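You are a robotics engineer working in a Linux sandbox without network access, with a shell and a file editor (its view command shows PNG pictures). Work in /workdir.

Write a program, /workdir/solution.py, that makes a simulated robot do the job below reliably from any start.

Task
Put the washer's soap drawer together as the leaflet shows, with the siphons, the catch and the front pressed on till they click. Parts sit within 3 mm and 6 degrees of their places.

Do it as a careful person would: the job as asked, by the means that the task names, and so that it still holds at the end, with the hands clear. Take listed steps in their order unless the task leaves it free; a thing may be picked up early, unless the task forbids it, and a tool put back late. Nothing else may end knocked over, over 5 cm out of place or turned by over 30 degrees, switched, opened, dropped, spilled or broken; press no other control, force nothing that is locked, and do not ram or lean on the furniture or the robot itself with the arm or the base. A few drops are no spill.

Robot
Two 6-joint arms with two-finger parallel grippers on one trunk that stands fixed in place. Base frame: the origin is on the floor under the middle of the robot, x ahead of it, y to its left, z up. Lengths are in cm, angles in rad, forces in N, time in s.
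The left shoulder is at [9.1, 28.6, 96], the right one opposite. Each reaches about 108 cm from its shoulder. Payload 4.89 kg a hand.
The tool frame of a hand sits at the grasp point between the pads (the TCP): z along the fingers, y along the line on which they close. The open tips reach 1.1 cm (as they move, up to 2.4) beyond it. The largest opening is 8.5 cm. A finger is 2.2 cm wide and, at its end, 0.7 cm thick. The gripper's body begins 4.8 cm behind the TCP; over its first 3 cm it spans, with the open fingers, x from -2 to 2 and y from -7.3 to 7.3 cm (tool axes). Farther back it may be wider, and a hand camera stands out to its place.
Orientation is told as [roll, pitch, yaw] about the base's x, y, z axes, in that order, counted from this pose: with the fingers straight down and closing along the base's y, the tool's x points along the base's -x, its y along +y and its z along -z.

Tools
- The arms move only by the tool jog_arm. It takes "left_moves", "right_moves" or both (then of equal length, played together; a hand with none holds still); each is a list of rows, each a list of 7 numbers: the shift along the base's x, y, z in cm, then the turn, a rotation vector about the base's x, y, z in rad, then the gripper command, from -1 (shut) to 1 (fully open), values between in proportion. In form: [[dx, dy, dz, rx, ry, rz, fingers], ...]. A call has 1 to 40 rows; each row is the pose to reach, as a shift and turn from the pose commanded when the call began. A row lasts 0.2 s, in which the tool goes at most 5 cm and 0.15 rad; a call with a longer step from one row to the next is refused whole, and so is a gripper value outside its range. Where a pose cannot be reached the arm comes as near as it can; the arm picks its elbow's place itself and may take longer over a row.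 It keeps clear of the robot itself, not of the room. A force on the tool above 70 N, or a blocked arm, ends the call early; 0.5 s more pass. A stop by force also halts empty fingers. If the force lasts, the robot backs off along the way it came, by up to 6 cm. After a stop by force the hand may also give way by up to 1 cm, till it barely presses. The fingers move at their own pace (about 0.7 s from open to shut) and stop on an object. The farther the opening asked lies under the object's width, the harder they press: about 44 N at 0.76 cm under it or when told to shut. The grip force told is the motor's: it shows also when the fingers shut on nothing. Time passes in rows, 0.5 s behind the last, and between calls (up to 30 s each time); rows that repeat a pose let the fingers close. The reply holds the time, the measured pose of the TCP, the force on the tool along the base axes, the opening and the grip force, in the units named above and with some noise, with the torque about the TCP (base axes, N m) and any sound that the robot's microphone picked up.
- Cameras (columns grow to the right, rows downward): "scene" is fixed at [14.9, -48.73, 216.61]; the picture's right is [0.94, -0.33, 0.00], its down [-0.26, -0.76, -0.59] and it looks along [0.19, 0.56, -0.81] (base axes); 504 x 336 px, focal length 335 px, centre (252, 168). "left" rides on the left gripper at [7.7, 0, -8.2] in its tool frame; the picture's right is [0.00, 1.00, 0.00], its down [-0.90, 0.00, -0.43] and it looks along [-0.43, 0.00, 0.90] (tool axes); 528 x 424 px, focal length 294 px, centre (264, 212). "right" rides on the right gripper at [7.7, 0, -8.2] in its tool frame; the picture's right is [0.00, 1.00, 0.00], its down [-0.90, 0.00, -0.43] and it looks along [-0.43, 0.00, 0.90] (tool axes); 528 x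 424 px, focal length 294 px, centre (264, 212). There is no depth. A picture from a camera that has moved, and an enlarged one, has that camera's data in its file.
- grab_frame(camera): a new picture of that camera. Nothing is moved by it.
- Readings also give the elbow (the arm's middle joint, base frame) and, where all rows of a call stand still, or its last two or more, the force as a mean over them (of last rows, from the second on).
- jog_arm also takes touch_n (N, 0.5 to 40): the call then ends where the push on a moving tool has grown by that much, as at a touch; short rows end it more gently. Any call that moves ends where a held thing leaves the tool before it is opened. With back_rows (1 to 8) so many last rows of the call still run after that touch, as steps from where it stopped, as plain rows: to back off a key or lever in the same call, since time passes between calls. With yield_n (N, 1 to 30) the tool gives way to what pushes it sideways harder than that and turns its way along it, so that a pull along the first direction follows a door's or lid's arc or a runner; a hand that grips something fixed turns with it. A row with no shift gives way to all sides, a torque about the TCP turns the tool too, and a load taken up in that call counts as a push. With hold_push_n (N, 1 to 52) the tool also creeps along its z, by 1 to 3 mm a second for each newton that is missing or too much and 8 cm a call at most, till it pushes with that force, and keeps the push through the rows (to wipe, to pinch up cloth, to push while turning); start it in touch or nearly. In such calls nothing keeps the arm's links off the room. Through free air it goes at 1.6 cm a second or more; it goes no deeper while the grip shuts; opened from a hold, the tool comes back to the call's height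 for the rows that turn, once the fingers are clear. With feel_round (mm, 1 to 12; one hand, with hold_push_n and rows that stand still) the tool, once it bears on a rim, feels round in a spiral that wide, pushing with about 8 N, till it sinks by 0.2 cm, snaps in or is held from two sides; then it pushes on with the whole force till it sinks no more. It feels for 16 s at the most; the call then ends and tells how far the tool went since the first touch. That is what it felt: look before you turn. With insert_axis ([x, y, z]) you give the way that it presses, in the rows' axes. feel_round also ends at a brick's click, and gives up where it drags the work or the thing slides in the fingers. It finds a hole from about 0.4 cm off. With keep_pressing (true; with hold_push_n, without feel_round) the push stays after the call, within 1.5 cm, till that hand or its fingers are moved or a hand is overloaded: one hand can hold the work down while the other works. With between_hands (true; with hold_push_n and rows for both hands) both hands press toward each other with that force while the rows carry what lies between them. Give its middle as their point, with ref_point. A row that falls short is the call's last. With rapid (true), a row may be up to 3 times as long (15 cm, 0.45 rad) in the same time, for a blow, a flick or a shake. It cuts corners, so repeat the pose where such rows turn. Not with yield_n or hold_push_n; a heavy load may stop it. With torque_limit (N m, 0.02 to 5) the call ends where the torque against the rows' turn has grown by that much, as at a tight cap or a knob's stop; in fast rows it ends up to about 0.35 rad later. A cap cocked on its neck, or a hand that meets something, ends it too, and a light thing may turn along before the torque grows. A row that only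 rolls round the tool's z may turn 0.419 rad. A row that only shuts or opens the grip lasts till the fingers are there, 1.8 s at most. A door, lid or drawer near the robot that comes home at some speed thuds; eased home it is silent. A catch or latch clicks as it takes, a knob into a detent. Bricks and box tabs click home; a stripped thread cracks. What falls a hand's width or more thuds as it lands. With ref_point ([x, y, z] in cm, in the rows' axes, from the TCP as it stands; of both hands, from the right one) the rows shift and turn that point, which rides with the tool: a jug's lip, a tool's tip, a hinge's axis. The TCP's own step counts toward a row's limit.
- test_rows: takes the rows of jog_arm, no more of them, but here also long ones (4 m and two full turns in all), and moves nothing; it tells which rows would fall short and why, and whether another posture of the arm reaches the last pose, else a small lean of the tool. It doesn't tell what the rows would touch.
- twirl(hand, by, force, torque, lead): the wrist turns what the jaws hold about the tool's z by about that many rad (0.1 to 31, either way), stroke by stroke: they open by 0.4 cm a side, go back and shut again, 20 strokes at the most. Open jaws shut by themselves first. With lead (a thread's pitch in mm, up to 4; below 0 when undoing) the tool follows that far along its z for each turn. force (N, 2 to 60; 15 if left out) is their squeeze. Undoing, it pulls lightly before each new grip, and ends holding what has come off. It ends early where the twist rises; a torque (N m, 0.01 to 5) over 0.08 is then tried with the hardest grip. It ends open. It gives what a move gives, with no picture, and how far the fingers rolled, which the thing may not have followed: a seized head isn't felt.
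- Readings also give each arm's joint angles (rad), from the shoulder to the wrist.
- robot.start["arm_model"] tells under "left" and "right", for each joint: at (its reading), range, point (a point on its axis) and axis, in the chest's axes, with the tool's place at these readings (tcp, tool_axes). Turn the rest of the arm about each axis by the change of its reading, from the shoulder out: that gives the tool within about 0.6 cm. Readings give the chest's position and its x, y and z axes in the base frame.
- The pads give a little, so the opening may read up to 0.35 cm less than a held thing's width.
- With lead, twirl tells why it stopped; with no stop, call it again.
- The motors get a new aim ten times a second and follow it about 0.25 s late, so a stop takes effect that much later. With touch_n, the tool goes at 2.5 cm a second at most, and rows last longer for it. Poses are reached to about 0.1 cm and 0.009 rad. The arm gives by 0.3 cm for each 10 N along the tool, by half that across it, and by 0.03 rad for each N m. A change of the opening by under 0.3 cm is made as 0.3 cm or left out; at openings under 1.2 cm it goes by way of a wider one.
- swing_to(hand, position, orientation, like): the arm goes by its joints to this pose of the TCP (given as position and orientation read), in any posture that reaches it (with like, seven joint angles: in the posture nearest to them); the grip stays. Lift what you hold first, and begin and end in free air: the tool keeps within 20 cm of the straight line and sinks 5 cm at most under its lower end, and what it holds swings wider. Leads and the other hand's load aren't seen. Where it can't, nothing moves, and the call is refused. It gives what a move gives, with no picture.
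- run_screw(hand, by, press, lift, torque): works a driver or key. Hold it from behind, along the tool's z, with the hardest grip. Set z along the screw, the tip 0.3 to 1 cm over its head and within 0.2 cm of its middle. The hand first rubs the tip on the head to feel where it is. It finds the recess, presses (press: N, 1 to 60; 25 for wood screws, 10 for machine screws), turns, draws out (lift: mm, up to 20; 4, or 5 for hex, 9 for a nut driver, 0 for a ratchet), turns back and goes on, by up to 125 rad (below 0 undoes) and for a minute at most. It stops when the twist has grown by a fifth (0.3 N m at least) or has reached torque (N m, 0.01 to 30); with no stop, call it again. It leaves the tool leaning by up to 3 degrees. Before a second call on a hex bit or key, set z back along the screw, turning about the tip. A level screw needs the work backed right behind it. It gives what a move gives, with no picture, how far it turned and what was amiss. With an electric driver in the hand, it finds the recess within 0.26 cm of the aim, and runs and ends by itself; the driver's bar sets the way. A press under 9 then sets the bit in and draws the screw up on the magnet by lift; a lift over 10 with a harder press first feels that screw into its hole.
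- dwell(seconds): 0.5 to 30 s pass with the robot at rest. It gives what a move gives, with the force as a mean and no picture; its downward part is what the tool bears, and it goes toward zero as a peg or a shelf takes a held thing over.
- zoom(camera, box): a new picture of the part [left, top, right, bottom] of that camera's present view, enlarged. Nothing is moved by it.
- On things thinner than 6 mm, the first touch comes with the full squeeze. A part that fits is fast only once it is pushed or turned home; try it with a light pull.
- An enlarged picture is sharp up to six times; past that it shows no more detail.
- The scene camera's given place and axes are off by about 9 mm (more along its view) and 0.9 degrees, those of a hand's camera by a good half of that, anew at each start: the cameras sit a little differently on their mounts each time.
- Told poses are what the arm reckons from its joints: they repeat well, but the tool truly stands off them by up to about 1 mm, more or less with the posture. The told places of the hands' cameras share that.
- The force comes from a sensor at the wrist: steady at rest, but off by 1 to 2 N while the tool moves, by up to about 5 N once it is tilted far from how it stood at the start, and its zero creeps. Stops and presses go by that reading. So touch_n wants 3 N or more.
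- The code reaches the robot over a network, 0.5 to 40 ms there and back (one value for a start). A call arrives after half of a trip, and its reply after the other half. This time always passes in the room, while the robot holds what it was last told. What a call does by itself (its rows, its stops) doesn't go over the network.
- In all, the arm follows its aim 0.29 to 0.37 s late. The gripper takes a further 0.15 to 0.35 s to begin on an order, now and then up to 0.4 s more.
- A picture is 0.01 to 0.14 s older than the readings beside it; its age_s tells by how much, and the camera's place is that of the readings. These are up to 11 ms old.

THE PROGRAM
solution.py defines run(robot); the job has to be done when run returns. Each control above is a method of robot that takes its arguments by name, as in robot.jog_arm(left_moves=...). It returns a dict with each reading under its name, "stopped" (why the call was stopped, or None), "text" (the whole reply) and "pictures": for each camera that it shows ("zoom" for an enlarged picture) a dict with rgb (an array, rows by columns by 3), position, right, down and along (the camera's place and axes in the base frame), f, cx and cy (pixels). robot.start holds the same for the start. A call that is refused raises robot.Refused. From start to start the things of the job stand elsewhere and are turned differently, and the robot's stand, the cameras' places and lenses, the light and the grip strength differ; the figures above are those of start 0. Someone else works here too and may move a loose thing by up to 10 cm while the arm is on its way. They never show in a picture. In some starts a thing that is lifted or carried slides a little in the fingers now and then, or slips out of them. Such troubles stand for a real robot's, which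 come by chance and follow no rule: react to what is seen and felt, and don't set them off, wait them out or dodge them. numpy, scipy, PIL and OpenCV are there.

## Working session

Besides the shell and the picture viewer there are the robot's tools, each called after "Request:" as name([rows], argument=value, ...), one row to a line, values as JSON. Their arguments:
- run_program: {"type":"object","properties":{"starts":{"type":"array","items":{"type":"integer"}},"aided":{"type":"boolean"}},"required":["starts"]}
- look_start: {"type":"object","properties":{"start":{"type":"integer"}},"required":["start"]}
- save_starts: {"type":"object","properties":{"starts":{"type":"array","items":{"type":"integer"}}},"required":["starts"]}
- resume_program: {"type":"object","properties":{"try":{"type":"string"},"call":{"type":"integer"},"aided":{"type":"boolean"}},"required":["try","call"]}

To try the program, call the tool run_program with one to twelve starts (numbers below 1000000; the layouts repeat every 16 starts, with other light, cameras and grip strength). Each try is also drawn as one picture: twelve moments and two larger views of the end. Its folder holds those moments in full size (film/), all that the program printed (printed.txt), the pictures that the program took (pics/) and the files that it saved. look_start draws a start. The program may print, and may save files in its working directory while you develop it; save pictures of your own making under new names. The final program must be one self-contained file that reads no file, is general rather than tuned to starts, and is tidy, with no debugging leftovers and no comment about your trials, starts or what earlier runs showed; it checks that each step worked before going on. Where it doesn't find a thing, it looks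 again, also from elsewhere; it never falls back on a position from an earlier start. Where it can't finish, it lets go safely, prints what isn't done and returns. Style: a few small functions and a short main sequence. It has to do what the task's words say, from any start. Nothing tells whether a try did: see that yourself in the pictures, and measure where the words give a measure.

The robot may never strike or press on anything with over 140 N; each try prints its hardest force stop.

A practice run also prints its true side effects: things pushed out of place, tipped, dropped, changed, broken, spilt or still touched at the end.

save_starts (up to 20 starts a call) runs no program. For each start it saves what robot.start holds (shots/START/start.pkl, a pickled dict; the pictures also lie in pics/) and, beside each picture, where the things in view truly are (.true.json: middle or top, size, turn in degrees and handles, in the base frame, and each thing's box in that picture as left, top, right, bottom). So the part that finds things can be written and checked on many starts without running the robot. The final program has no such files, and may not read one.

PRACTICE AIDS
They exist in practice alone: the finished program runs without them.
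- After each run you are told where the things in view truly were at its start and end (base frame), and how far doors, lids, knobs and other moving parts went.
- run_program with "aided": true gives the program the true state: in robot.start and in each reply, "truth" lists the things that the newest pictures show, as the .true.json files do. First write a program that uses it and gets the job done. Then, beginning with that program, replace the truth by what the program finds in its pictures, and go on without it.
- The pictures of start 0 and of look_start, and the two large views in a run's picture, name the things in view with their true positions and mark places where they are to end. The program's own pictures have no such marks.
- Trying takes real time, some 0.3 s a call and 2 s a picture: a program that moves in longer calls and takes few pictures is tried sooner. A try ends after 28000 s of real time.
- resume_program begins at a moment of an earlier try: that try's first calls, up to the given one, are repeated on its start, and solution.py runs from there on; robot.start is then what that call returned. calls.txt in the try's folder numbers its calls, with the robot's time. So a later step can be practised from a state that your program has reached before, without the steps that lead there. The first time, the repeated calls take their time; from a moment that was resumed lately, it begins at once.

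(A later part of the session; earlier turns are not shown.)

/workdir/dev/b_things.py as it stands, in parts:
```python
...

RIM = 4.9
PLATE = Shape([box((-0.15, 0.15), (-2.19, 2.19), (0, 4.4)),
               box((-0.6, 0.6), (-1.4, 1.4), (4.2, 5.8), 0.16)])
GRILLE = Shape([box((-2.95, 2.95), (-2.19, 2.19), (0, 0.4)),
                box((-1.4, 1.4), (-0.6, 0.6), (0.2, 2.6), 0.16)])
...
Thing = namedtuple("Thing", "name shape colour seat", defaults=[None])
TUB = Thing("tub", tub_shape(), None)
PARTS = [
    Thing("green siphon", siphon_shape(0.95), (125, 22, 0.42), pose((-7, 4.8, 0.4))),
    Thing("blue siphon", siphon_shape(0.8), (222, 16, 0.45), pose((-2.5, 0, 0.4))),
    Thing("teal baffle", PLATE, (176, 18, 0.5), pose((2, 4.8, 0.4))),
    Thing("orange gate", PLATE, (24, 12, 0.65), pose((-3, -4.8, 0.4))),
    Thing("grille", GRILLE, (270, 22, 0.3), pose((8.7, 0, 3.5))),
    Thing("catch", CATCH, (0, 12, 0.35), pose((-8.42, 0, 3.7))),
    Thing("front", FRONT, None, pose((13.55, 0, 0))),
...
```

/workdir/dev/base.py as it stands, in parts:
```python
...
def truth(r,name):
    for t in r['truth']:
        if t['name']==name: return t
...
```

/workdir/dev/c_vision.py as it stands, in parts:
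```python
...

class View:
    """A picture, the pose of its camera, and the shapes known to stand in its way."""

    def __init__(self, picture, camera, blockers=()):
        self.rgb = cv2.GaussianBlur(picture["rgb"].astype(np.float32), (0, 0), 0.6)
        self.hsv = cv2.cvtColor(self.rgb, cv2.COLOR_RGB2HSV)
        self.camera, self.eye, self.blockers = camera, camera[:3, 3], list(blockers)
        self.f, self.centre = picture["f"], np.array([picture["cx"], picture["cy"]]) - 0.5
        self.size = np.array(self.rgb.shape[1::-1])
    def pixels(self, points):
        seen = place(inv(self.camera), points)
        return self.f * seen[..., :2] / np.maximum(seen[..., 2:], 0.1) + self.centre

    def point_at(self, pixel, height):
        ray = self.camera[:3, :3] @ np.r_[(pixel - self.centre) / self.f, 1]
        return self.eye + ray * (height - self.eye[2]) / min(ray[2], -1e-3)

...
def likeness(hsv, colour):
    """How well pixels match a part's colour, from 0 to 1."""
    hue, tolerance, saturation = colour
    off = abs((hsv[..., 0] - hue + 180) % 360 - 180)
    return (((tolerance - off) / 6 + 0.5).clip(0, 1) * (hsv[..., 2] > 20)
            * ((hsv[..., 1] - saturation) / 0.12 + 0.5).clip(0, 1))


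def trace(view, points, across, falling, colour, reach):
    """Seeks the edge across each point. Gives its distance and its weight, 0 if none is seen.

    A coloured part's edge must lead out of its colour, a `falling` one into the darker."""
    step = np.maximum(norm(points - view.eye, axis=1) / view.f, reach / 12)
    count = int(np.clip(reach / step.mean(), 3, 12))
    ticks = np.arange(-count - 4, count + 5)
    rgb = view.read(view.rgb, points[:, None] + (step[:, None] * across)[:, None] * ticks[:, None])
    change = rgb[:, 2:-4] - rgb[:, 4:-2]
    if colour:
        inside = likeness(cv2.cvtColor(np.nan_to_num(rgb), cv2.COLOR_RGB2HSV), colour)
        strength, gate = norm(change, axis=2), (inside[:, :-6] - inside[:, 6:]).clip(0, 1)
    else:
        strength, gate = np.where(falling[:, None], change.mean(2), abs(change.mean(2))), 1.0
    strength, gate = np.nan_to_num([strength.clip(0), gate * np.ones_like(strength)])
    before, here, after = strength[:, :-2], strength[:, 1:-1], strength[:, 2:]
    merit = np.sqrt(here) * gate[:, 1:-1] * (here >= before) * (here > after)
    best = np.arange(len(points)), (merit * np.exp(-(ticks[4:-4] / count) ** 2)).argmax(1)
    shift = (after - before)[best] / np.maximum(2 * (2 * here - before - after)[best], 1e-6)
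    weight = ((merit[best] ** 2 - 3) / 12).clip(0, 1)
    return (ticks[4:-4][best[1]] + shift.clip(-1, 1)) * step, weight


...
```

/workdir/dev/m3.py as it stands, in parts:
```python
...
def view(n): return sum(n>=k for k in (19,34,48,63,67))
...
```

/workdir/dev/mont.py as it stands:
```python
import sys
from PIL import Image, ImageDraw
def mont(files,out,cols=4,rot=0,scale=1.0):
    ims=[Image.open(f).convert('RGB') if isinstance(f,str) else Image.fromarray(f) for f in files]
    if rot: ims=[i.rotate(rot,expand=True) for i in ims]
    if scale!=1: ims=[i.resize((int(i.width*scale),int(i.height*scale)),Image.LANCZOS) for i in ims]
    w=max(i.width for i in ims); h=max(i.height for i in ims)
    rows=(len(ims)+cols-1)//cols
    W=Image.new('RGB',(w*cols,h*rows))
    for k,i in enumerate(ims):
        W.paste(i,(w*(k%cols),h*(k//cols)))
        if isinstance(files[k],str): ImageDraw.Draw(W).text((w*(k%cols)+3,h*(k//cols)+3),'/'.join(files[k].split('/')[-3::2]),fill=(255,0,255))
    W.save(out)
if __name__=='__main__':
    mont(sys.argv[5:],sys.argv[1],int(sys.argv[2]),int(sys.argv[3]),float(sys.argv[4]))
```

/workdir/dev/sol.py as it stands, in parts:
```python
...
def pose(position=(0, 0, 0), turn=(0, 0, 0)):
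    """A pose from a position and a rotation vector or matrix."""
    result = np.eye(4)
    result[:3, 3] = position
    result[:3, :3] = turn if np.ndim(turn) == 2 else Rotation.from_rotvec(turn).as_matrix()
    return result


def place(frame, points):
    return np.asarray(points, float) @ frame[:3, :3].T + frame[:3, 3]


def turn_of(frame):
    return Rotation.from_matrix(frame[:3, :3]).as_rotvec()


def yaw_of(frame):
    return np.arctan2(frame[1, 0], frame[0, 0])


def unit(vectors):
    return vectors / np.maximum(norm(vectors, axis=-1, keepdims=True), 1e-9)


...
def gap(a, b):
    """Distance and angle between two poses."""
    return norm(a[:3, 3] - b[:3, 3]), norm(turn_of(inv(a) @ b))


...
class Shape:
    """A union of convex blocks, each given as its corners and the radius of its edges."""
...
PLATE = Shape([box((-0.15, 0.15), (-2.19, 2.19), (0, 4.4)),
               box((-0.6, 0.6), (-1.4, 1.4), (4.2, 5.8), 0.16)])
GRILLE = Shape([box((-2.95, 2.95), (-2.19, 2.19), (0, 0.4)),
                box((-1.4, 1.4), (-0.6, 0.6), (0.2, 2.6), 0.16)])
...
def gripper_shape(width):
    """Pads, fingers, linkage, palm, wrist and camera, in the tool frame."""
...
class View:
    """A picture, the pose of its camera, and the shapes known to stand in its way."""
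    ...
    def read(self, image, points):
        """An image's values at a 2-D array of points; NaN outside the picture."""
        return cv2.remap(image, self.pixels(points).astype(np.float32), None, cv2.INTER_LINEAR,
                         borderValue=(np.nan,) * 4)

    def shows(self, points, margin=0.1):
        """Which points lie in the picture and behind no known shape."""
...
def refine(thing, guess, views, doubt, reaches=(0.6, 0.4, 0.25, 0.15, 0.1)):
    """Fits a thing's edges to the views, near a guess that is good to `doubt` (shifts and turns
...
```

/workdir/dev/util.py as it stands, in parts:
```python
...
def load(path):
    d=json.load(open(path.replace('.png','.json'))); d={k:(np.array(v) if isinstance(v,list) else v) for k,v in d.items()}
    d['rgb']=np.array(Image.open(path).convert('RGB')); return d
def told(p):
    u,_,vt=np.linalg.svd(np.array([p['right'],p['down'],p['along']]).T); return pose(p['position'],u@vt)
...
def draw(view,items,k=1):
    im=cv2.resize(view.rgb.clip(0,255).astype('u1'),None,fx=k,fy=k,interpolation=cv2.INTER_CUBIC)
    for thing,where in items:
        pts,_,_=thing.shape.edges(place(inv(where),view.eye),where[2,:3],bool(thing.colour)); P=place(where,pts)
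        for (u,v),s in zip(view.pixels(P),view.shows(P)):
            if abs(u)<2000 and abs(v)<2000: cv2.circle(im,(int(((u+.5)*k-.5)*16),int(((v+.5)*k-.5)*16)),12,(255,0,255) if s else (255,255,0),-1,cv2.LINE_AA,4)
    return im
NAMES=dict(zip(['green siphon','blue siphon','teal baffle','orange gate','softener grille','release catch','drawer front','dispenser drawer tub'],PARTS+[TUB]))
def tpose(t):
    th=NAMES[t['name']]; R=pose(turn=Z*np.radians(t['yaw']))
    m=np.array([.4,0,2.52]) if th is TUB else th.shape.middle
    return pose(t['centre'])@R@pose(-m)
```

```bash
cd /workdir; python3 - <<'E'
s=open('dev/b_things.py').read()
s=s.replace('''RIM = 4.9
''','''class FingerMarks:
    """The lines on the wide-open fingertips along which a lighter area meets the black."""
    middle = np.zeros(3)
    LINES = [((1.1, 4.41, -2.4), (1.1, 4.41, 0.3), -Y), ((1.1, 4.925, -2.4), (1.1, 4.925, 0.1), Y),
             ((-1.1, 4.26, -2.2), (-1.1, 4.26, 0.3), X), ((-0.4, 4.26, 1.12), (0.4, 4.26, 1.12), -Z),
             ((1.1, 4.5, -2.62), (1.1, 4.85, -2.62), -Z)]

    def edges(self, eye, up, outline_only):
        points, across = [], []
        for (a, b, darker), side in product(np.array(self.LINES), ([1, 1, 1], [1, -1, 1])):
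            line = np.linspace(a, b, 12) * side
            normal = unit(np.cross(b - a, line - eye) if side[1] > 0 else
                          np.cross((b - a) * side, line - eye))
            points += list(line)
            across += list(normal * np.sign(normal @ (darker * side))[:, None])
        return np.array(points), np.array(across), np.ones(len(points), bool)


RIM = 4.9
''')
s=s.replace('''            normal = unit(np.cross(b - a, line - eye) if side[1] > 0 else
                          np.cross((b - a) * side, line - eye))
''','''            normal = unit(np.cross((b - a) * side, line - eye))
''')
s=s.replace('''TUB = Thing(''','''FINGERS = Thing("fingers", FingerMarks(), None)
TUB = Thing(''')
open('dev/b_things.py','w').write(s)
E
cat >> dev/util.py <<'E'
NOM=pose([7.7,0,-8.2],np.array([[0,1,0],[-.903,0,-.43],[-.43,0,.903]]).T); _u,_,_vt=np.linalg.svd(NOM[:3,:3]); NOM[:3,:3]=_u@_vt
def calib(pics,mount=NOM):
    v=View(pics[0],mount)
    fits=[refine(FINGERS,pose(o),[v],[1,1,1,.01,.01,.01],(.4,.3,.2,.1)) for o in product((-.55,0,.55),repeat=3)]
    w,sc=max(fits,key=lambda f:f[1]); n=sum(norm(f[0][:3,3]-w[:3,3])<.1 for f in fits)
    w,sc=refine(FINGERS,w,[View(p,mount) for p in pics[-2:]],[1,1,1,.02,.02,.02],(.15,.1,.06,.04,.03))
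    return inv(w)@mount,sc,n
E
cat > dev/t4.py <<'E'
from util import *
cal=pickle.load(open('/tmp/cal.pkl','rb'))
for s in (4,10,12):
  L=pickle.load(open(f'runs/008_start{s}/log.pkl','rb'))
  for side in('right','left'):
    f=[l[2] for l in L if l[0]==side and l[1]=='finger']
    for pics in (f[:1],f):
        t0=time.time(); m,sc,n=calib(pics); d=m@inv(NOM@cal[s,side,'tool'])
        print(s,side,len(pics),d[:3,3],turn_of(d)*1000,round(sc,2),n,round(time.time()-t0,2))
for s in range(16):
    st=pickle.load(open(f'shots/{s}/start.pkl','rb'))
    for side in('left','right'):
        m,sc,n=calib([st['pictures'][side]]); d=inv(NOM)@m
        print(s,side[0],d[:3,3].round(2),(turn_of(d)*1000).round(0),round(sc,2),n,end=' | ' if side=='left' else '\n')
E
python3 dev/t4.py
```

```text
4 right 1 [ 0.021 -0.005 -0.022] [ 0.296 -1.688 -0.305] 0.92 8 0.13
4 right 3 [ 0.018 -0.002 -0.03 ] [ 0.826 -4.198  0.797] 0.92 8 0.14
4 left 1 [-0.028 -0.005  0.049] [-0.69   1.292 -2.145] 0.92 12 0.14
4 left 3 [-0.031 -0.003  0.041] [-0.484 -0.688 -0.863] 0.94 12 0.14
10 right 1 [ 0.019  0.004 -0.028] [0.976 2.261 1.552] 0.98 8 0.13
10 right 3 [ 0.013  0.001 -0.042] [ 0.219 -3.213  0.241] 0.98 8 0.14
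10 left 1 [ 0.005 -0.008  0.007] [-0.364  1.769  1.01 ] 0.98 11 0.13
10 left 3 [-0.003 -0.007 -0.004] [-0.09  -2.079  1.385] 0.98 11 0.13
12 right 1 [ 0.031  0.023 -0.003] [ 2.128 -0.398 -0.426] 0.97 12 0.13
12 right 3 [ 0.027  0.025 -0.015] [ 2.127 -3.367 -0.248] 0.96 12 0.13
12 left 1 [-0.002  0.003  0.038] [-0.513 -2.518  0.736] 0.98 5 0.13
12 left 3 [-0.004  0.004  0.033] [-0.022 -2.271  1.691] 0.96 5 0.13
0 l [-0.94  0.5   0.05] [ 4.  4. -0.] 1.0 5 | 0 r [-0.3  -0.29 -0.33] [-5. -2.  1.] 0.98 10
1 l [0.46 0.21 1.01] [-1.  0.  6.] 0.99 9 | 1 r [0.07 0.28 0.88] [ 6. 17. -7.] 0.98 6
2 l [-0.43 -0.25  0.06] [-1. -4.  5.] 1.0 10 | 2 r [-0.06  0.27  0.84] [-8.  0. -6.] 0.97 8
3 l [ 0.24 -0.09 -0.76] [-4. 10. -1.] 0.99 9 | 3 r [-0.03  0.66  0.84] [-7.  5. -4.] 0.46 1
4 l [-0.31  0.25  0.32] [5. 2. 2.] 1.0 17 | 4 r [0.16 0.42 0.39] [ 3. -1.  0.] 0.98 12
5 l [ 0.25 -0.63 -0.27] [ 4. -3.  5.] 0.99 6 | 5 r [-0.11  0.09  1.01] [ 6. -0. -4.] 0.99 2
6 l [ 0.34 -0.32  0.23] [12. -3. -0.] 0.98 8 | 6 r [-0.23 -0.35 -0.11] [-4. -1. -0.] 0.98 9
7 l [-0.43  0.14  0.12] [-5. -5.  5.] 0.97 14 | 7 r [ 0.26  0.56 -0.48] [  1.  -5. -10.] 0.97 9
8 l [ 0.37  0.21 -0.69] [ 9. -7.  9.] 0.99 9 | 8 r [ 0.26 -0.25  0.57] [-4.  0. -2.] 0.98 8
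9 l [-0.17  0.08 -0.34] [10. -1. -3.] 0.99 10 | 9 r [-0.04 -0.04  0.74] [ -1. -13.   7.] 0.98 3
10 l [0.2  0.14 0.25] [-1.  6. -1.] 1.0 15 | 10 r [-0.03 -0.07  0.08] [-6. -0.  2.] 0.99 11
11 l [ 0.41 -0.16 -0.59] [-3.  0.  5.] 1.0 10 | 11 r [ 0.14  0.19 -0.34] [1. 0. 5.] 0.99 11
12 l [-0.29  0.54  0.48] [ -3. -10.  10.] 0.98 13 | 12 r [-0.28  0.28 -0.46] [-10.  -0.  -8.] 0.98 9
13 l [-0.17  0.16 -0.28] [ 9.  3. -4.] 0.99 9 | 13 r [-0.11  0.5   0.17] [8. 9. 3.] 0.98 8
14 l [-0.15 -0.42 -0.71] [-6. -5. -4.] 1.0 6 | 14 r [-0.06  0.27  0.57] [-4.  2. 14.] 0.98 8
15 l [ 0.37  0.21 -0.1 ] [ 0. -1. -2.] 0.98 10 | 15 r [-0.08  0.08 -0.1 ] [10. -3. -8.] 0.99 8
```

```bash
cd /workdir
python3 - <<'E'
import pickle
t=pickle.load(open('runs/006_start2/truth.pkl','rb')); print(type(t), str(t)[:400])
E
tail -25 runs/006_start2/solution.py; cat runs/006_start2/pics/003_left.json
```

```text
<class 'dict'> {'dispenser drawer tub': {'name': 'dispenser drawer tub', 'centre': [78.4, 4.2, 76.5], 'size': [24.8, 14.7, 5.1], 'yaw': -86.0, 'tilt': 0, 'foot_top_z': [74.0, 79.1]}, 'orange gate': {'name': 'orange gate', 'centre': [77.9, 38.5, 77.3], 'size': [1.2, 4.4, 5.8], 'yaw': -97.0, 'tilt': 0, 'foot_top_z': [74.4, 80.2]}, 'teal baffle': {'name': 'teal baffle', 'centre': [76.7, 28.6, 77.3], 'size': [1.2, 4
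    for t in r['truth']:
        if t['name']==name: return t
def proj(pic,P):
    d=np.array(P)-pic['position']; z=d@pic['along']
    return np.array([pic['cx']+pic['f']*(d@pic['right'])/z, pic['cy']+pic['f']*(d@pic['down'])/z])
def zoom_at(robot,cam,c,k):
    w,h=528/k,424/k
    x0=min(max(c[0]-w/2,0),528-w); y0=min(max(c[1]-h/2,0),424-h)
    return robot.zoom(camera=cam,box=[float(x0),float(y0),float(x0+w),float(y0+h)])
def run(robot):
    L, Rt = Arm(robot,'left'), Arm(robot,'right')
    T={t['name']:t for t in robot.start['truth']}
    L.move([60,22,110],rpy(0,-.2,0)); r=Rt.move([60,-22,110],rpy(0,-.2,0))
    pl=robot.grab_frame(camera='left'); pr=robot.grab_frame(camera='right')
    for r in (pl,pr): T.update({t['name']:t for t in r['truth']})
    pl=pl['pictures']['left']; pr=pr['pictures']['right']
    pickle.dump(T,open('truth.pkl','wb'))
    for n in ('green siphon','blue siphon','teal baffle','orange gate'): zoom_at(robot,'left',proj(pl,T[n]['centre']),6)
    for n in ('softener grille','release catch'): zoom_at(robot,'right',proj(pr,T[n]['centre']),6)
    zoom_at(robot,'right',proj(pr,T['drawer front']['centre']),3.5)
    for s,p in (('left',pl),('right',pr)): zoom_at(robot,s,proj(p,T['dispenser drawer tub']['centre']),3)
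    c=np.array(T['drawer leaflet']['centre'])
    L.move([60,40,110]); Rt.move([c[0]-32,c[1],110],rpy(0,-.6,0))
    p=robot.grab_frame(camera='right')['pictures']['right']
    zoom_at(robot,'right',proj(p,c),2.0)
{"position": [50.95, 21.99, 116.55], "right": [-0.0034, 1.0, -0.0008], "down": [0.8003, 0.0032, 0.5997], "along": [0.5997, 0.0014, -0.8003], "f": 293.9, "cx": 264.0, "cy": 212.0, "age_s": 0.109}
```

```bash
cd /workdir; cat >> dev/c_vision.py <<'E'


def slope_maps(view, image, centre, half):
    """Lays an image flat round a centre. Tells for 16 directions where it darkens that way."""
    ticks = np.arange(-2 * half, 2 * half + 1) * CELL / 2
    flat = view.read(image, centre + np.stack(np.meshgrid(ticks, ticks, 0, indexing="ij"), -1)[:, :, 0])
    flat = cv2.GaussianBlur(flat, (0, 0), 0.8)
    along_x, along_y = np.nan_to_num(np.gradient(flat))
    maps = []
    for angle in np.arange(16) * np.pi / 8:
        fall = -along_x * np.cos(angle) - along_y * np.sin(angle)
        aside = abs(along_x * np.sin(angle) - along_y * np.cos(angle))
        near = cv2.dilate(((fall - 1.5 * aside) / 8).clip(0, 1).astype(np.float32), np.ones((3, 3)))
        maps.append(cv2.GaussianBlur(near, (0, 0), 1.2)[::2, ::2])
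    return [maps[k] - (maps[k - 4] + maps[k - 12]) / 2 for k in range(16)]


def guesses(thing, view, ups, floor, count):
    """The poses in which a thing, lying on the floor with one of `ups` on top, matches best."""
    shape = thing.shape
    image = 100 * likeness(view.hsv, thing.colour) if thing.colour else view.rgb.mean(2)
    image, found, levels = image.astype(np.float32), [], {}
    spot = view.point_at(view.size / 2, floor + 3)
    rim = int(1.6 * shape.radius / CELL)
    half = int(norm(spot - view.eye) * view.size[0] / view.f / 2 / CELL)
    for up, yaw in product(ups, np.arange(0, 2 * np.pi, 0.6 / shape.radius)):
        where = pose(turn=yaw * Z) @ pose(turn=Rotation.align_vectors(Z, up)[0].as_matrix())
        where[:3, 3] = spot - place(where, shape.middle)
        where[2, 3] += floor - place(where, shape.corners)[:, 2].min()
        points, across, falling = shape.edges(place(inv(where), view.eye), where[2, :3],
                                              bool(thing.colour))
        keep = np.flatnonzero(falling | bool(thing.colour))
        keep = keep[::len(keep) // 80 + 1]
        points, beside = place(where, points[keep]), place(where, (points + 0.1 * across)[keep])
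        level = floor + round(2 * (np.median(points[:, 2]) - floor)) / 2
        if level not in levels:
            levels[level] = slope_maps(view, image, np.r_[spot[:2], level], half + rim)
        points, beside = [view.point_at(view.pixels(p), level) for p in (points, beside)]
        ways = np.rint(np.arctan2(*(beside - points).T[1::-1]) * 8 / np.pi).astype(int)
        cells = (np.rint((points - spot)[:, :2] / CELL).astype(int) + rim).clip(0, 2 * rim)
        score = sum(levels[level][way][i:i + 2 * half + 1, j:j + 2 * half + 1]
                    for way, (i, j) in zip(ways, cells)) / len(ways)
        where[:2, 3] += (np.array(np.unravel_index(score.argmax(), score.shape)) - half) * CELL
        found.append((score.max(), where))
    best = []
    for _, where in sorted(found, key=lambda entry: -entry[0]):
        if len(best) < count and all(gap(where, b)[0] > 3 or gap(where, b)[1] > 0.4 for b in best):
            best.append(where)
    return best
E
python3 - <<'E'
s=open('/workdir/dev/c_vision.py').read()
s=s.replace('''        ray = self.camera[:3, :3] @ np.r_[(pixel - self.centre) / self.f, 1]
        return self.eye + ray * (height - self.eye[2]) / min(ray[2], -1e-3)''','''        ray = np.insert((pixel - self.centre) / self.f, 2, 1, axis=-1) @ self.camera[:3, :3].T
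        return self.eye + ray * (height - self.eye[2]) / np.minimum(ray[..., 2:], -1e-3)''')
s=s.replace("class View:","CELL = 0.3\n\n\nclass View:")
open('/workdir/dev/c_vision.py','w').write(s)
E
cat > dev/t5.py <<'E'
from util import *
ALL=[np.array(u,float) for u in product((-1,0,1),repeat=3) if any(u)]
SIX=[u for u in ALL if abs(u).sum()==1]
full=len(sys.argv)>1
for d in sorted(glob.glob('runs/00[67]_start*')):
    T=pickle.load(open(d+'/truth.pkl','rb')); P={int(f[-12:][-12:].split('/')[-1][:3]) if 0 else int(f.split('/')[-1][:3]):load(f) for f in glob.glob(d+'/pics/0*.png') if '000_' not in f}
    corr={}
    for side,k in(('left',3),('right',4)):
        m,sc,n=calib([P[k]]); corr[side]=inv(NOM)@m
        if sc<.85: print('calib',side,sc)
    def V(k,side): return View(P[k],told(P[k])@corr[side],[(gripper_shape(8.5),told(P[k])@inv(NOM))])
    line=d[9:]+' '
    for name,side,k0,k in [('green siphon','left',5,5),('blue siphon','left',6,6),('teal baffle','left',7,7),('orange gate','left',8,8),('softener grille','right',9,9),('release catch','right',10,10),('drawer front','right',4,11),('dispenser drawer tub','left',3,12),('dispenser drawer tub','right',4,13)]:
        th=NAMES[name]; t0=time.time(); tr=tpose(T[name])
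        ups=[Z] if th is TUB or not full else ALL if th.colour else SIX
        G=guesses(th,V(k0,side),ups,74. if th is TUB else 74.3,8 if full else 4); v=V(k,side)
        F=sorted([refine(th,g,[v],[1,1,1,.1,.1,.1]) for g in G],key=lambda f:-f[1]); w,sc=F[0]
        e=norm(place(w,th.shape.middle)-place(tr,th.shape.middle)); tilt=np.arccos(w[2,2]); dy=(yaw_of(w)-yaw_of(tr)+np.pi)%(2*np.pi)-np.pi
        if 'siphon' in name: dy=0
        sym=th.shape in(PLATE,GRILLE)
        if sym: dy=(dy+np.pi/2)%np.pi-np.pi/2
        other=[f[1] for f in F if gap(f[0],w)[1]>.3 and not('siphon' in name and f[0][2,2]>.95) and not(sym and f[0][2,2]>.95 and abs(gap(f[0],w)[1]-np.pi)<.3)]
        bad=e>.5 or tilt>.06 or abs(dy)>.06
        line+=f"{'*' if bad else ' '}{name.split()[-1][:2]} {sc:.2f}/{max(other,default=0):.2f} {e:.2f}"
        if bad: print('   BAD',name,round(e,2),round(tilt,2),round(dy,2),round(time.time()-t0,1)); Image.fromarray(draw(v,[(th,w)])).save(f'/tmp/bad_{d[9:]}_{k}.png')
    print(line)
E
rm -f /tmp/bad_*; time python3 dev/t5.py
```

```text
   BAD teal baffle 2.75 0.26 0.03 0.1
   BAD orange gate 1.99 0.0 0.92 0.1
   BAD softener grille 0.65 0.0 -0.0 0.1
   BAD release catch 0.48 0.06 -0.0 0.1
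   BAD drawer front 1.22 0.04 -3.14 0.4
start0  si 0.98/0.00 0.46 si 0.99/0.00 0.35*ba 0.45/0.20 2.75*ga 0.00/0.00 1.99*gr 0.99/0.42 0.65*ca 0.95/0.47 0.48*fr 0.93/0.75 1.22 tu 0.90/0.83 0.16 tu 0.90/0.78 0.01
   BAD teal baffle 1.08 0.21 0.07 0.1
   BAD orange gate 2.07 0.12 -0.04 0.1
   BAD softener grille 0.57 0.02 0.01 0.1
   BAD release catch 1.15 0.06 -0.01 0.1
   BAD drawer front 0.82 0.01 -3.14 0.4
start17  si 0.75/0.00 0.12 si 0.63/0.00 0.08*ba 0.42/0.16 1.08*ga 0.88/0.01 2.07*gr 0.98/0.42 0.57*ca 0.92/0.52 1.15*fr 0.84/0.66 0.82 tu 0.89/0.74 0.12 tu 0.88/0.81 0.36
   BAD teal baffle 0.82 0.01 0.01 0.1
   BAD orange gate 2.46 0.13 -0.03 0.1
   BAD softener grille 1.45 0.02 -0.0 0.1
   BAD release catch 0.75 0.03 -0.01 0.1
   BAD drawer front 1.04 0.02 -3.14 0.3
start2  si 0.78/0.00 0.17 si 0.84/0.00 0.26*ba 0.57/0.19 0.82*ga 0.89/0.00 2.46*gr 0.89/0.19 1.45*ca 0.95/0.61 0.75*fr 0.93/0.75 1.04 tu 0.92/0.76 0.28 tu 0.88/0.77 0.22
calib right 0.44166666666666665
   BAD teal baffle 1.64 0.14 -0.01 0.1
   BAD orange gate 1.42 0.15 -0.01 0.1
   BAD softener grille 0.84 0.03 0.01 0.1
   BAD release catch 0.77 0.01 0.0 0.1
   BAD drawer front 1.31 0.04 -3.14 0.3
   BAD dispenser drawer tub 1.35 0.02 0.0 1.6
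start3  si 0.77/0.00 0.16 si 0.80/0.00 0.23*ba 0.78/0.29 1.64*ga 0.77/0.48 1.42*gr 1.00/0.43 0.84*ca 0.96/0.51 0.77*fr 0.93/0.73 1.31 tu 0.92/0.73 0.09*tu 0.78/0.74 1.35
   BAD teal baffle 1.38 0.14 -0.0 0.1
   BAD orange gate 0.77 0.04 0.01 0.1
   BAD softener grille 1.3 0.07 -0.02 0.1
   BAD release catch 0.54 0.02 0.01 0.1
   BAD drawer front 1.17 0.02 3.14 0.4
start4  si 0.68/0.00 0.15 si 0.95/0.00 0.05*ba 0.48/0.27 1.38*ga 0.95/0.21 0.77*gr 0.98/0.51 1.30*ca 0.74/0.52 0.54*fr 0.87/0.70 1.17 tu 0.90/0.72 0.16 tu 0.91/0.82 0.17
   BAD teal baffle 0.86 0.01 0.01 0.1
   BAD orange gate 4.37 0.13 -0.05 0.1
   BAD softener grille 0.56 0.0 -0.0 0.1
   BAD release catch 0.57 0.07 0.0 0.1
   BAD drawer front 1.21 0.03 -3.14 0.3
start5  si 0.79/0.00 0.27 si 0.97/0.00 0.16*ba 0.56/0.00 0.86*ga 0.90/0.00 4.37*gr 1.00/0.44 0.56*ca 0.95/0.52 0.57*fr 0.91/0.72 1.21 tu 0.91/0.74 0.11 tu 0.85/0.78 0.17
   BAD teal baffle 1.34 0.15 -0.05 0.1
   BAD orange gate 1.16 0.18 -0.05 0.1
   BAD release catch 0.58 0.03 0.02 0.1
   BAD drawer front 1.09 0.02 -3.12 0.4
start6  si 0.90/0.00 0.30 si 0.98/0.00 0.31*ba 0.81/0.00 1.34*ga 0.82/0.14 1.16 gr 1.00/0.41 0.47*ca 0.91/0.61 0.58*fr 0.93/0.75 1.09 tu 0.91/0.75 0.15 tu 0.89/0.76 0.24
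   BAD teal baffle 0.47 0.06 -0.14 0.1
   BAD orange gate 0.31 0.06 0.07 0.1
   BAD release catch 0.93 0.03 -0.01 0.1
   BAD drawer front 15.36 0.0 -2.41 0.4
start7  si 0.97/0.00 0.42 si 0.98/0.00 0.31*ba 0.43/0.00 0.47*ga 0.56/0.00 0.31 gr 1.00/0.45 0.47*ca 0.97/0.55 0.93*fr 0.00/0.00 15.36 tu 0.91/0.75 0.17 tu 0.90/0.77 0.31
   BAD teal baffle 1.45 0.12 -0.03 0.1
   BAD orange gate 0.3 0.15 -0.03 0.1
   BAD softener grille 0.53 0.08 -0.01 0.1
   BAD drawer front 1.16 0.02 3.13 0.4
start10  si 0.84/0.00 0.09 si 0.98/0.00 0.28*ba 0.80/0.00 1.45*ga 0.82/0.00 0.30*gr 0.98/0.47 0.53 ca 0.96/0.63 0.43*fr 0.99/0.80 1.16 tu 0.91/0.74 0.10 tu 0.87/0.73 0.22
   BAD teal baffle 0.85 0.07 -0.01 0.1
   BAD orange gate 2.24 0.19 -0.02 0.1
   BAD softener grille 0.59 0.01 0.01 0.1
   BAD release catch 0.76 0.02 0.01 0.1
   BAD drawer front 1.04 0.03 -3.13 0.4
start11  si 0.81/0.00 0.08 si 1.00/0.00 0.12*ba 0.99/0.00 0.85*ga 0.72/0.55 2.24*gr 0.95/0.43 0.59*ca 0.93/0.52 0.76*fr 0.83/0.68 1.04 tu 0.92/0.76 0.17 tu 0.89/0.76 0.03
   BAD teal baffle 1.14 0.1 -0.0 0.1
   BAD orange gate 2.54 0.12 -0.04 0.1
   BAD softener grille 1.39 0.05 -0.02 0.1
   BAD release catch 1.22 0.04 -0.01 0.1
start12  si 0.96/0.00 0.04 si 1.00/0.00 0.13*ba 0.70/0.30 1.14*ga 0.89/0.02 2.54*gr 0.98/0.41 1.39*ca 0.92/0.42 1.22 fr 0.71/0.00 0.24 tu 0.91/0.77 0.17 tu 0.89/0.73 0.23
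   BAD teal baffle 1.49 0.14 -0.04 0.1
   BAD orange gate 1.29 0.17 -0.05 0.1
   BAD softener grille 0.51 0.02 0.01 0.1
   BAD drawer front 1.06 0.01 -3.13 0.4
start13  si 0.79/0.00 0.15 si 0.99/0.00 0.18*ba 0.85/0.00 1.49*ga 0.88/0.00 1.29*gr 1.00/0.48 0.51 ca 0.90/0.62 0.32*fr 0.95/0.76 1.06 tu 0.95/0.79 0.08 tu 0.87/0.73 0.24
   BAD teal baffle 0.91 0.01 -0.0 0.1
   BAD orange gate 2.02 0.17 -0.01 0.1
   BAD softener grille 0.51 0.0 0.01 0.1
   BAD release catch 0.47 0.07 0.01 0.1
   BAD drawer front 2.41 0.03 -3.14 0.4
start14  si 0.95/0.00 0.35 si 0.99/0.00 0.13*ba 0.59/0.29 0.91*ga 0.75/0.34 2.02*gr 1.00/0.44 0.51*ca 0.95/0.52 0.47*fr 0.73/0.56 2.41 tu 0.88/0.73 0.26 tu 0.86/0.72 0.12
   BAD teal baffle 1.77 0.08 -0.05 0.1
   BAD orange gate 0.39 0.15 0.02 0.1
   BAD softener grille 0.53 0.01 0.01 0.1
   BAD release catch 1.06 0.04 -0.0 0.1
   BAD drawer front 0.9 0.02 -3.13 0.4
start15  si 0.92/0.00 0.23 si 0.99/0.00 0.39*ba 0.67/0.24 1.77*ga 0.81/0.16 0.39*gr 1.00/0.42 0.53*ca 0.95/0.54 1.06*fr 0.87/0.68 0.90 tu 0.90/0.74 0.32 tu 0.89/0.78 0.24
   BAD teal baffle 1.88 0.16 -0.02 0.1
   BAD orange gate 2.38 0.15 -0.04 0.1
   BAD drawer front 1.02 0.02 3.14 0.4
start8  si 0.97/0.00 0.12 si 0.96/0.00 0.35*ba 0.74/0.02 1.88*ga 0.89/0.00 2.38 gr 1.00/0.41 0.46 ca 0.95/0.57 0.46*fr 0.96/0.75 1.02 tu 0.92/0.75 0.08 tu 0.85/0.74 0.15
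   BAD teal baffle 1.75 0.06 0.01 0.1
   BAD orange gate 1.99 0.19 0.01 0.1
   BAD release catch 0.7 0.03 0.0 0.1
   BAD drawer front 1.06 0.03 3.14 0.4
start9  si 0.93/0.00 0.40 si 1.00/0.00 0.27*ba 0.94/0.28 1.75*ga 0.76/0.51 1.99 gr 1.00/0.42 0.32*ca 0.89/0.56 0.70*fr 0.96/0.77 1.06 tu 0.91/0.74 0.23 tu 0.86/0.75 0.16
real	1m23.145s
user	2m14.775s
sys	0m1.500s
```

```bash
cd /workdir; python3 dev/mont.py /tmp/m.png 4 0 0.75 /tmp/bad_start0_7.png /tmp/bad_start0_8.png /tmp/bad_start2_7.png /tmp/bad_start5_8.png /tmp/bad_start2_9.png /tmp/bad_start12_10.png /tmp/bad_start4_10.png /tmp/bad_start7_7.png /tmp/bad_start2_11.png /tmp/bad_start7_11.png /tmp/bad_start14_11.png runs/006_start3/pics/004_right.png
```

```text
(no output)
```

View /tmp/m.png

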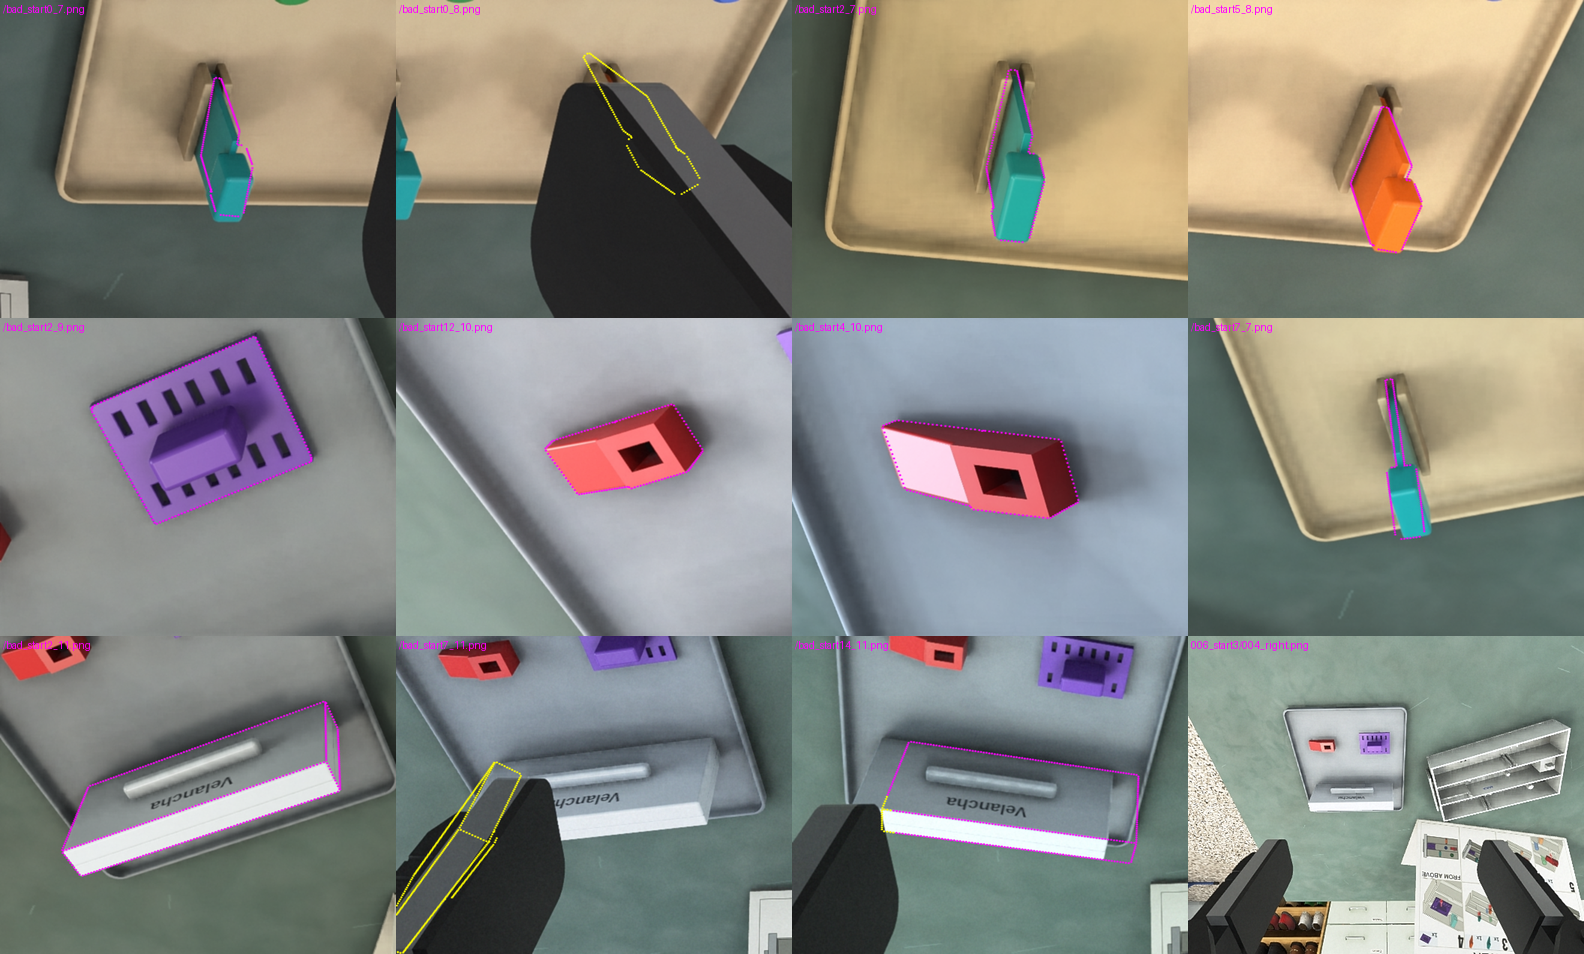

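```bash
cd /workdir; cat >> dev/util.py <<'E'
def calib(pics,mount=NOM):
    v=View(pics[0],mount)
    fits=[refine(FINGERS,pose(o),[v],[1,1,1,.02,.02,.02],(.4,.3,.2,.1)) for o in product((-.9,-.3,.3,.9),repeat=3)]
    w,sc=max(fits,key=lambda f:f[1]); n=sum(norm(f[0][:3,3]-w[:3,3])<.1 for f in fits)
    w,sc=refine(FINGERS,w,[v],[1,1,1,.02,.02,.02],(.15,.1,.06,.04,.03))
    return inv(w)@mount,sc,n
def dataset():
    import os
    if not os.path.exists('/tmp/ds.pkl'):
        D=[]
        for d in sorted(glob.glob('/workdir/runs/00[67]_start*')):
            T=pickle.load(open(d+'/truth.pkl','rb')); P={int(f.split('/')[-1][:3]):load(f) for f in glob.glob(d+'/pics/0*.png') if '000_' not in f}
            corr={}
            for side,k in(('left',3),('right',4)):
                m,sc,n=calib([P[k]]); corr[side]=inv(NOM)@m
                if sc<.85: print('calib',d,side,sc)
            D.append((d.split('_')[-1],T,P,corr))
        pickle.dump(D,open('/tmp/ds.pkl','wb'))
    for name,T,P,corr in pickle.load(open('/tmp/ds.pkl','rb')):
        def V(k,P=P,corr=corr):
            side='left' if k in(3,5,6,7,8,12) else 'right'
            return View(P[k],told(P[k])@corr[side],[(gripper_shape(8.5),told(P[k])@inv(NOM))])
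        yield name,T,V
E
cat > dev/t6.py <<'E'
from util import *
S={}
for d,T,V in dataset():
    for k,name in enumerate(list(NAMES)[:6],5):
        th=NAMES[name]; v=V(k); w=tpose(T[name])
        m=np.zeros(v.rgb.shape[:2],'u1')
        for b in th.shape.blocks:
            b=b.copy()
            if th.shape is PLATE: b[:,2]=b[:,2].clip(1.5)
            cv2.fillConvexPoly(m,cv2.convexHull(v.pixels(place(w,b)).astype('i4')),1)
        if not v.shows(place(w,th.shape.corners)).all(): continue
        ins=cv2.erode(m,np.ones((15,15)))>0; out=cv2.dilate(m,np.ones((45,45)))==0
        hsv=v.hsv[ins]; hsv=hsv[hsv[:,2]>45]; h0=th.colour[0]; off=(hsv[:,0]-h0+180)%360-180
        o=v.hsv[out]; oo=abs((o[:,0]-h0+180)%360-180)
        S.setdefault(name,[]).append(np.r_[np.percentile(off,[5,50,95])+h0,np.percentile(hsv[:,1],[5,50]),np.percentile(np.where((oo<th.colour[1]+3)&(o[:,2]>35),o[:,1],0),[97,99.5])])
for n,a in S.items():
    a=np.array(a); print(n,len(a),'hue5 min %.0f med %.0f..%.0f hue95 max %.0f | sat5 min %.2f sat50 %.2f..%.2f | bg97 max %.2f bg99.5 med %.2f'%(a[:,0].min(),a[:,1].min(),a[:,1].max(),a[:,2].max(),a[:,3].min(),a[:,4].min(),a[:,4].max(),a[:,5].max(),np.median(a[:,6])))
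E
python3 dev/t6.py
```

```text
green siphon 16 hue5 min 100 med 120..135 hue95 max 138 | sat5 min 0.42 sat50 0.52..0.61 | bg97 max 0.15 bg99.5 med 0.10
blue siphon 16 hue5 min 220 med 222..224 hue95 max 228 | sat5 min 0.46 sat50 0.63..0.74 | bg97 max 0.00 bg99.5 med 0.00
teal baffle 16 hue5 min 157 med 171..183 hue95 max 184 | sat5 min 0.36 sat50 0.61..0.80 | bg97 max 0.20 bg99.5 med 0.16
softener grille 16 hue5 min 240 med 255..270 hue95 max 273 | sat5 min 0.16 sat50 0.38..0.59 | bg97 max 0.03 bg99.5 med 0.00
release catch 16 hue5 min -37 med -6..2 hue95 max 60 | sat5 min 0.03 sat50 0.49..0.72 | bg97 max 0.02 bg99.5 med 0.00
orange gate 15 hue5 min 20 med 21..29 hue95 max 33 | sat5 min 0.66 sat50 0.76..0.86 | bg97 max 0.44 bg99.5 med 0.37
```

```bash
cd /workdir; python3 - <<'E'
s=open('dev/b_things.py').read()
for a,b in [("(125, 22, 0.42)","(125, 22, 0.27)"),("(222, 16, 0.45)","(222, 14, 0.3)"),("(176, 18, 0.5)","(177, 18, 0.35)"),("(24, 12, 0.65)","(25, 13, 0.5)"),("(270, 22, 0.3)","(264, 25, 0.12)"),("(0, 12, 0.35)","(352, 23, 0.08)")]:
    s=s.replace(a,b)
s=s.replace("GRILLE = Shape(","PLATE.samples = PLATE.samples[PLATE.samples[:, 2] > 1.4]   # a rack or slot hides its foot\nGRILLE = Shape(")
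open('dev/b_things.py','w').write(s)
s=open('dev/c_vision.py').read()
s=s.replace("((hsv[..., 1] - saturation) / 0.12 + 0.5).clip(0, 1))","((hsv[..., 1] - saturation) / 0.2).clip(0, 1))")
s=s.replace("(inside[:, :-6] - inside[:, 6:]).clip(0, 1)","(1.5 * (inside[:, :-6] - inside[:, 6:])).clip(0, 1)")
open('dev/c_vision.py','w').write(s)
E
cat > dev/t7.py <<'E'
from util import *
S={}
for d,T,V in dataset():
    for k,name in enumerate(list(NAMES)[:7],5):
        th=NAMES[name]; v=V(k); w0=tpose(T[name])
        if not v.shows(place(w0,th.shape.corners)).all(): continue
        w,sc=refine(th,w0,[v],[1,1,1,.01,.01,.1],(.4,.25,.15,.1,.06,.04,.04))
        w2,sc2=refine(th,w0,[v],[1,1,1,.1,.1,.1],(.4,.25,.15,.1,.06,.04,.04))
        m=place(w0,th.shape.middle); ray=unit(m-v.eye); e=place(w,th.shape.middle)-m
        S.setdefault(name,[]).append([e@ray,norm(e-ray*(e@ray)),sc,(place(w2,th.shape.middle)-m)@ray,*(turn_of(inv(w0)@w2)*100)])
for n,a in S.items():
    a=np.array(a); print(n[:12].ljust(12),len(a),'mean',a.mean(0).round(2),'sd',a.std(0).round(2),'min sc',a[:,2].min().round(2))
E
python3 dev/t7.py
```

```text
green siphon 16 mean [ 0.26  0.11  0.9   0.25 -0.6  -0.08  0.15] sd [0.18 0.06 0.08 0.21 0.59 0.39 4.1 ] min sc 0.74
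blue siphon  16 mean [ 0.34  0.12  0.97  0.34 -0.59 -0.39  1.32] sd [0.25 0.07 0.01 0.25 0.66 0.56 8.62] min sc 0.94
teal baffle  16 mean [ 0.7   0.13  0.94  0.69 -0.61  0.03  0.13] sd [0.28 0.07 0.08 0.3  1.34 0.43 0.71] min sc 0.75
softener gri 16 mean [0.48 0.17 0.98 0.49 0.2  0.59 0.28] sd [0.08 0.09 0.05 0.1  0.93 1.33 0.71] min sc 0.81
release catc 16 mean [ 0.36  0.16  0.85  0.7  -3.16 -1.22 -0.  ] sd [0.09 0.1  0.05 0.46 3.37 2.35 1.33] min sc 0.75
drawer front 12 mean [ 0.1   0.14  0.72  0.09 -0.4   2.31  0.38] sd [0.14 0.07 0.04 0.16 0.36 0.69 0.72] min sc 0.65
orange gate  15 mean [ 0.5   0.12  0.99  0.5  -0.01  0.3   0.18] sd [0.2  0.07 0.02 0.2  0.72 0.34 0.61] min sc 0.94
```

```bash
cd /workdir; ls runs/010_start3/pics/*zoom.png; python3 - <<'E'
import glob,sys
sys.path.insert(0,'dev'); from mont import mont
z=sorted(glob.glob('runs/010_start3/pics/*zoom.png'))
def full(f):
    n=int(f.split('/')[-1][:3])-1
    return glob.glob(f'runs/010_start3/pics/{n:03d}_*.png')[0]
z=[z[i] for i in (0,2,3,4,5,6)]
mont([full(f) for f in z],'/tmp/m.png',3)
E
```

```text
runs/010_start3/pics/019_zoom.png
runs/010_start3/pics/051_zoom.png
runs/010_start3/pics/084_zoom.png
runs/010_start3/pics/113_zoom.png
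runs/010_start3/pics/141_zoom.png
runs/010_start3/pics/168_zoom.png
runs/010_start3/pics/196_zoom.png
```

View /tmp/m.png

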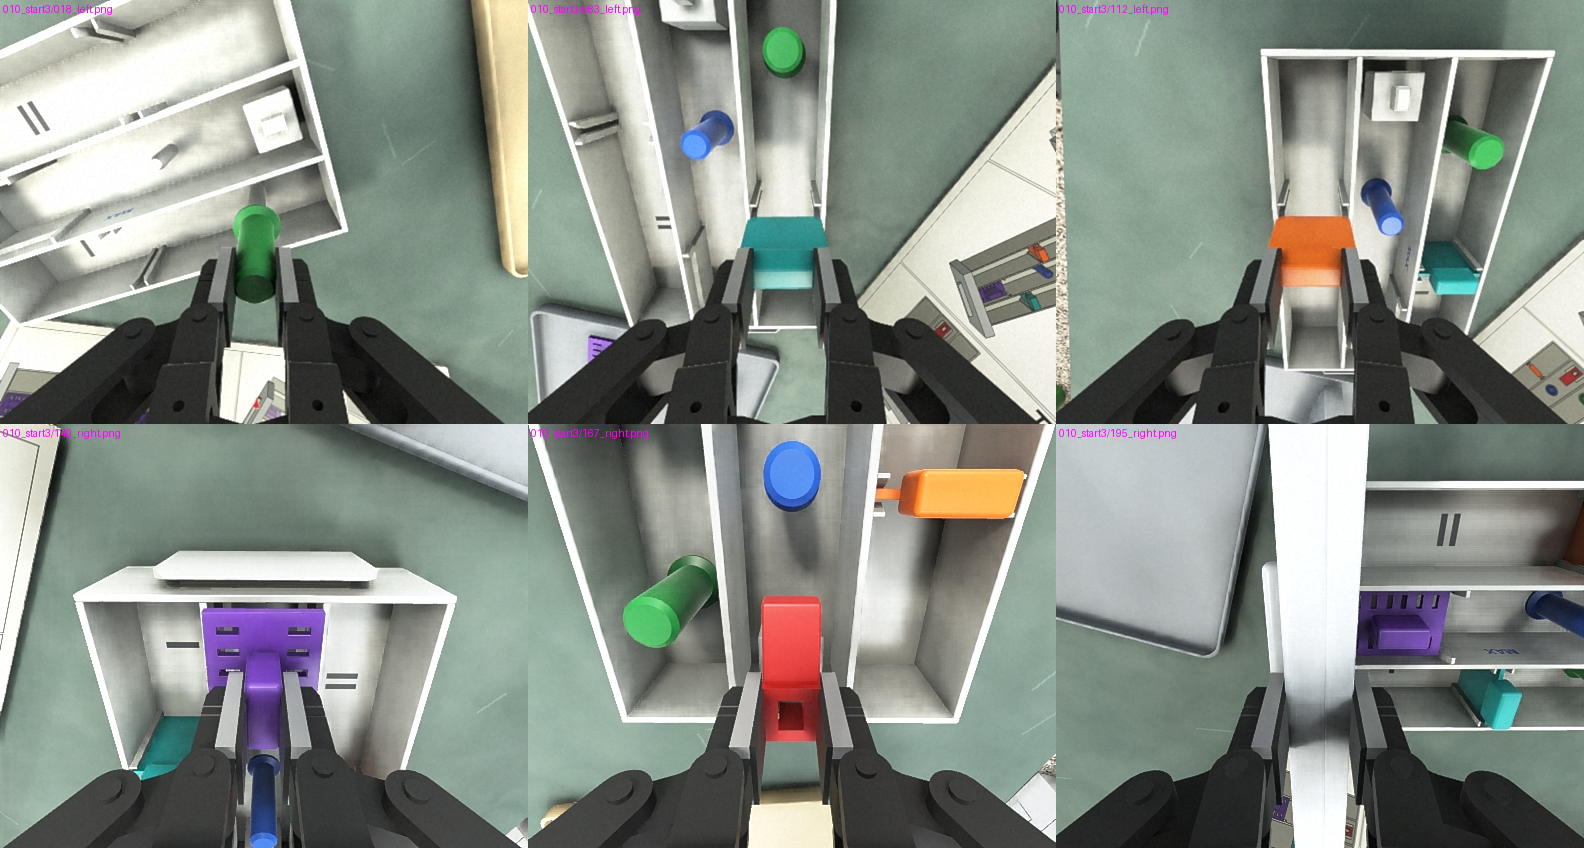

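```bash
cd /workdir; cat > dev/t8.py <<'E'
from util import *
st=pickle.load(open('shots/1/start.pkl','rb'))
T={t['name']:t for f in glob.glob('shots/1/pics/*.true.json') for t in json.load(open(f))['things']}
ims=[]
for name in('drawer front','release catch'):
  th=NAMES[name]; w=tpose(T[name]); got=[]
  for f in sorted(glob.glob('runs/00[45]_start1/pics/*.png')):
    p=load(f); v=View(p,told(p)); c=place(w,th.shape.middle); px=v.pixels(c); size=th.shape.radius*v.f/norm(c-v.eye)
    if abs(px-[264,212]).max()<130 and 110<size<420: got.append(f)
  print(name,[g[5:] for g in got]); ims+=got[:6]
mont(ims,'/tmp/m.png',4,0,.75)
E
python3 dev/t8.py
```

```text
drawer front ['004_start1/pics/004_zoom.png', '004_start1/pics/009_zoom.png', '004_start1/pics/014_zoom.png', '004_start1/pics/018_zoom.png', '004_start1/pics/023_zoom.png']
release catch ['005_start1/pics/085_zoom.png', '005_start1/pics/090_zoom.png', '005_start1/pics/096_zoom.png']
```

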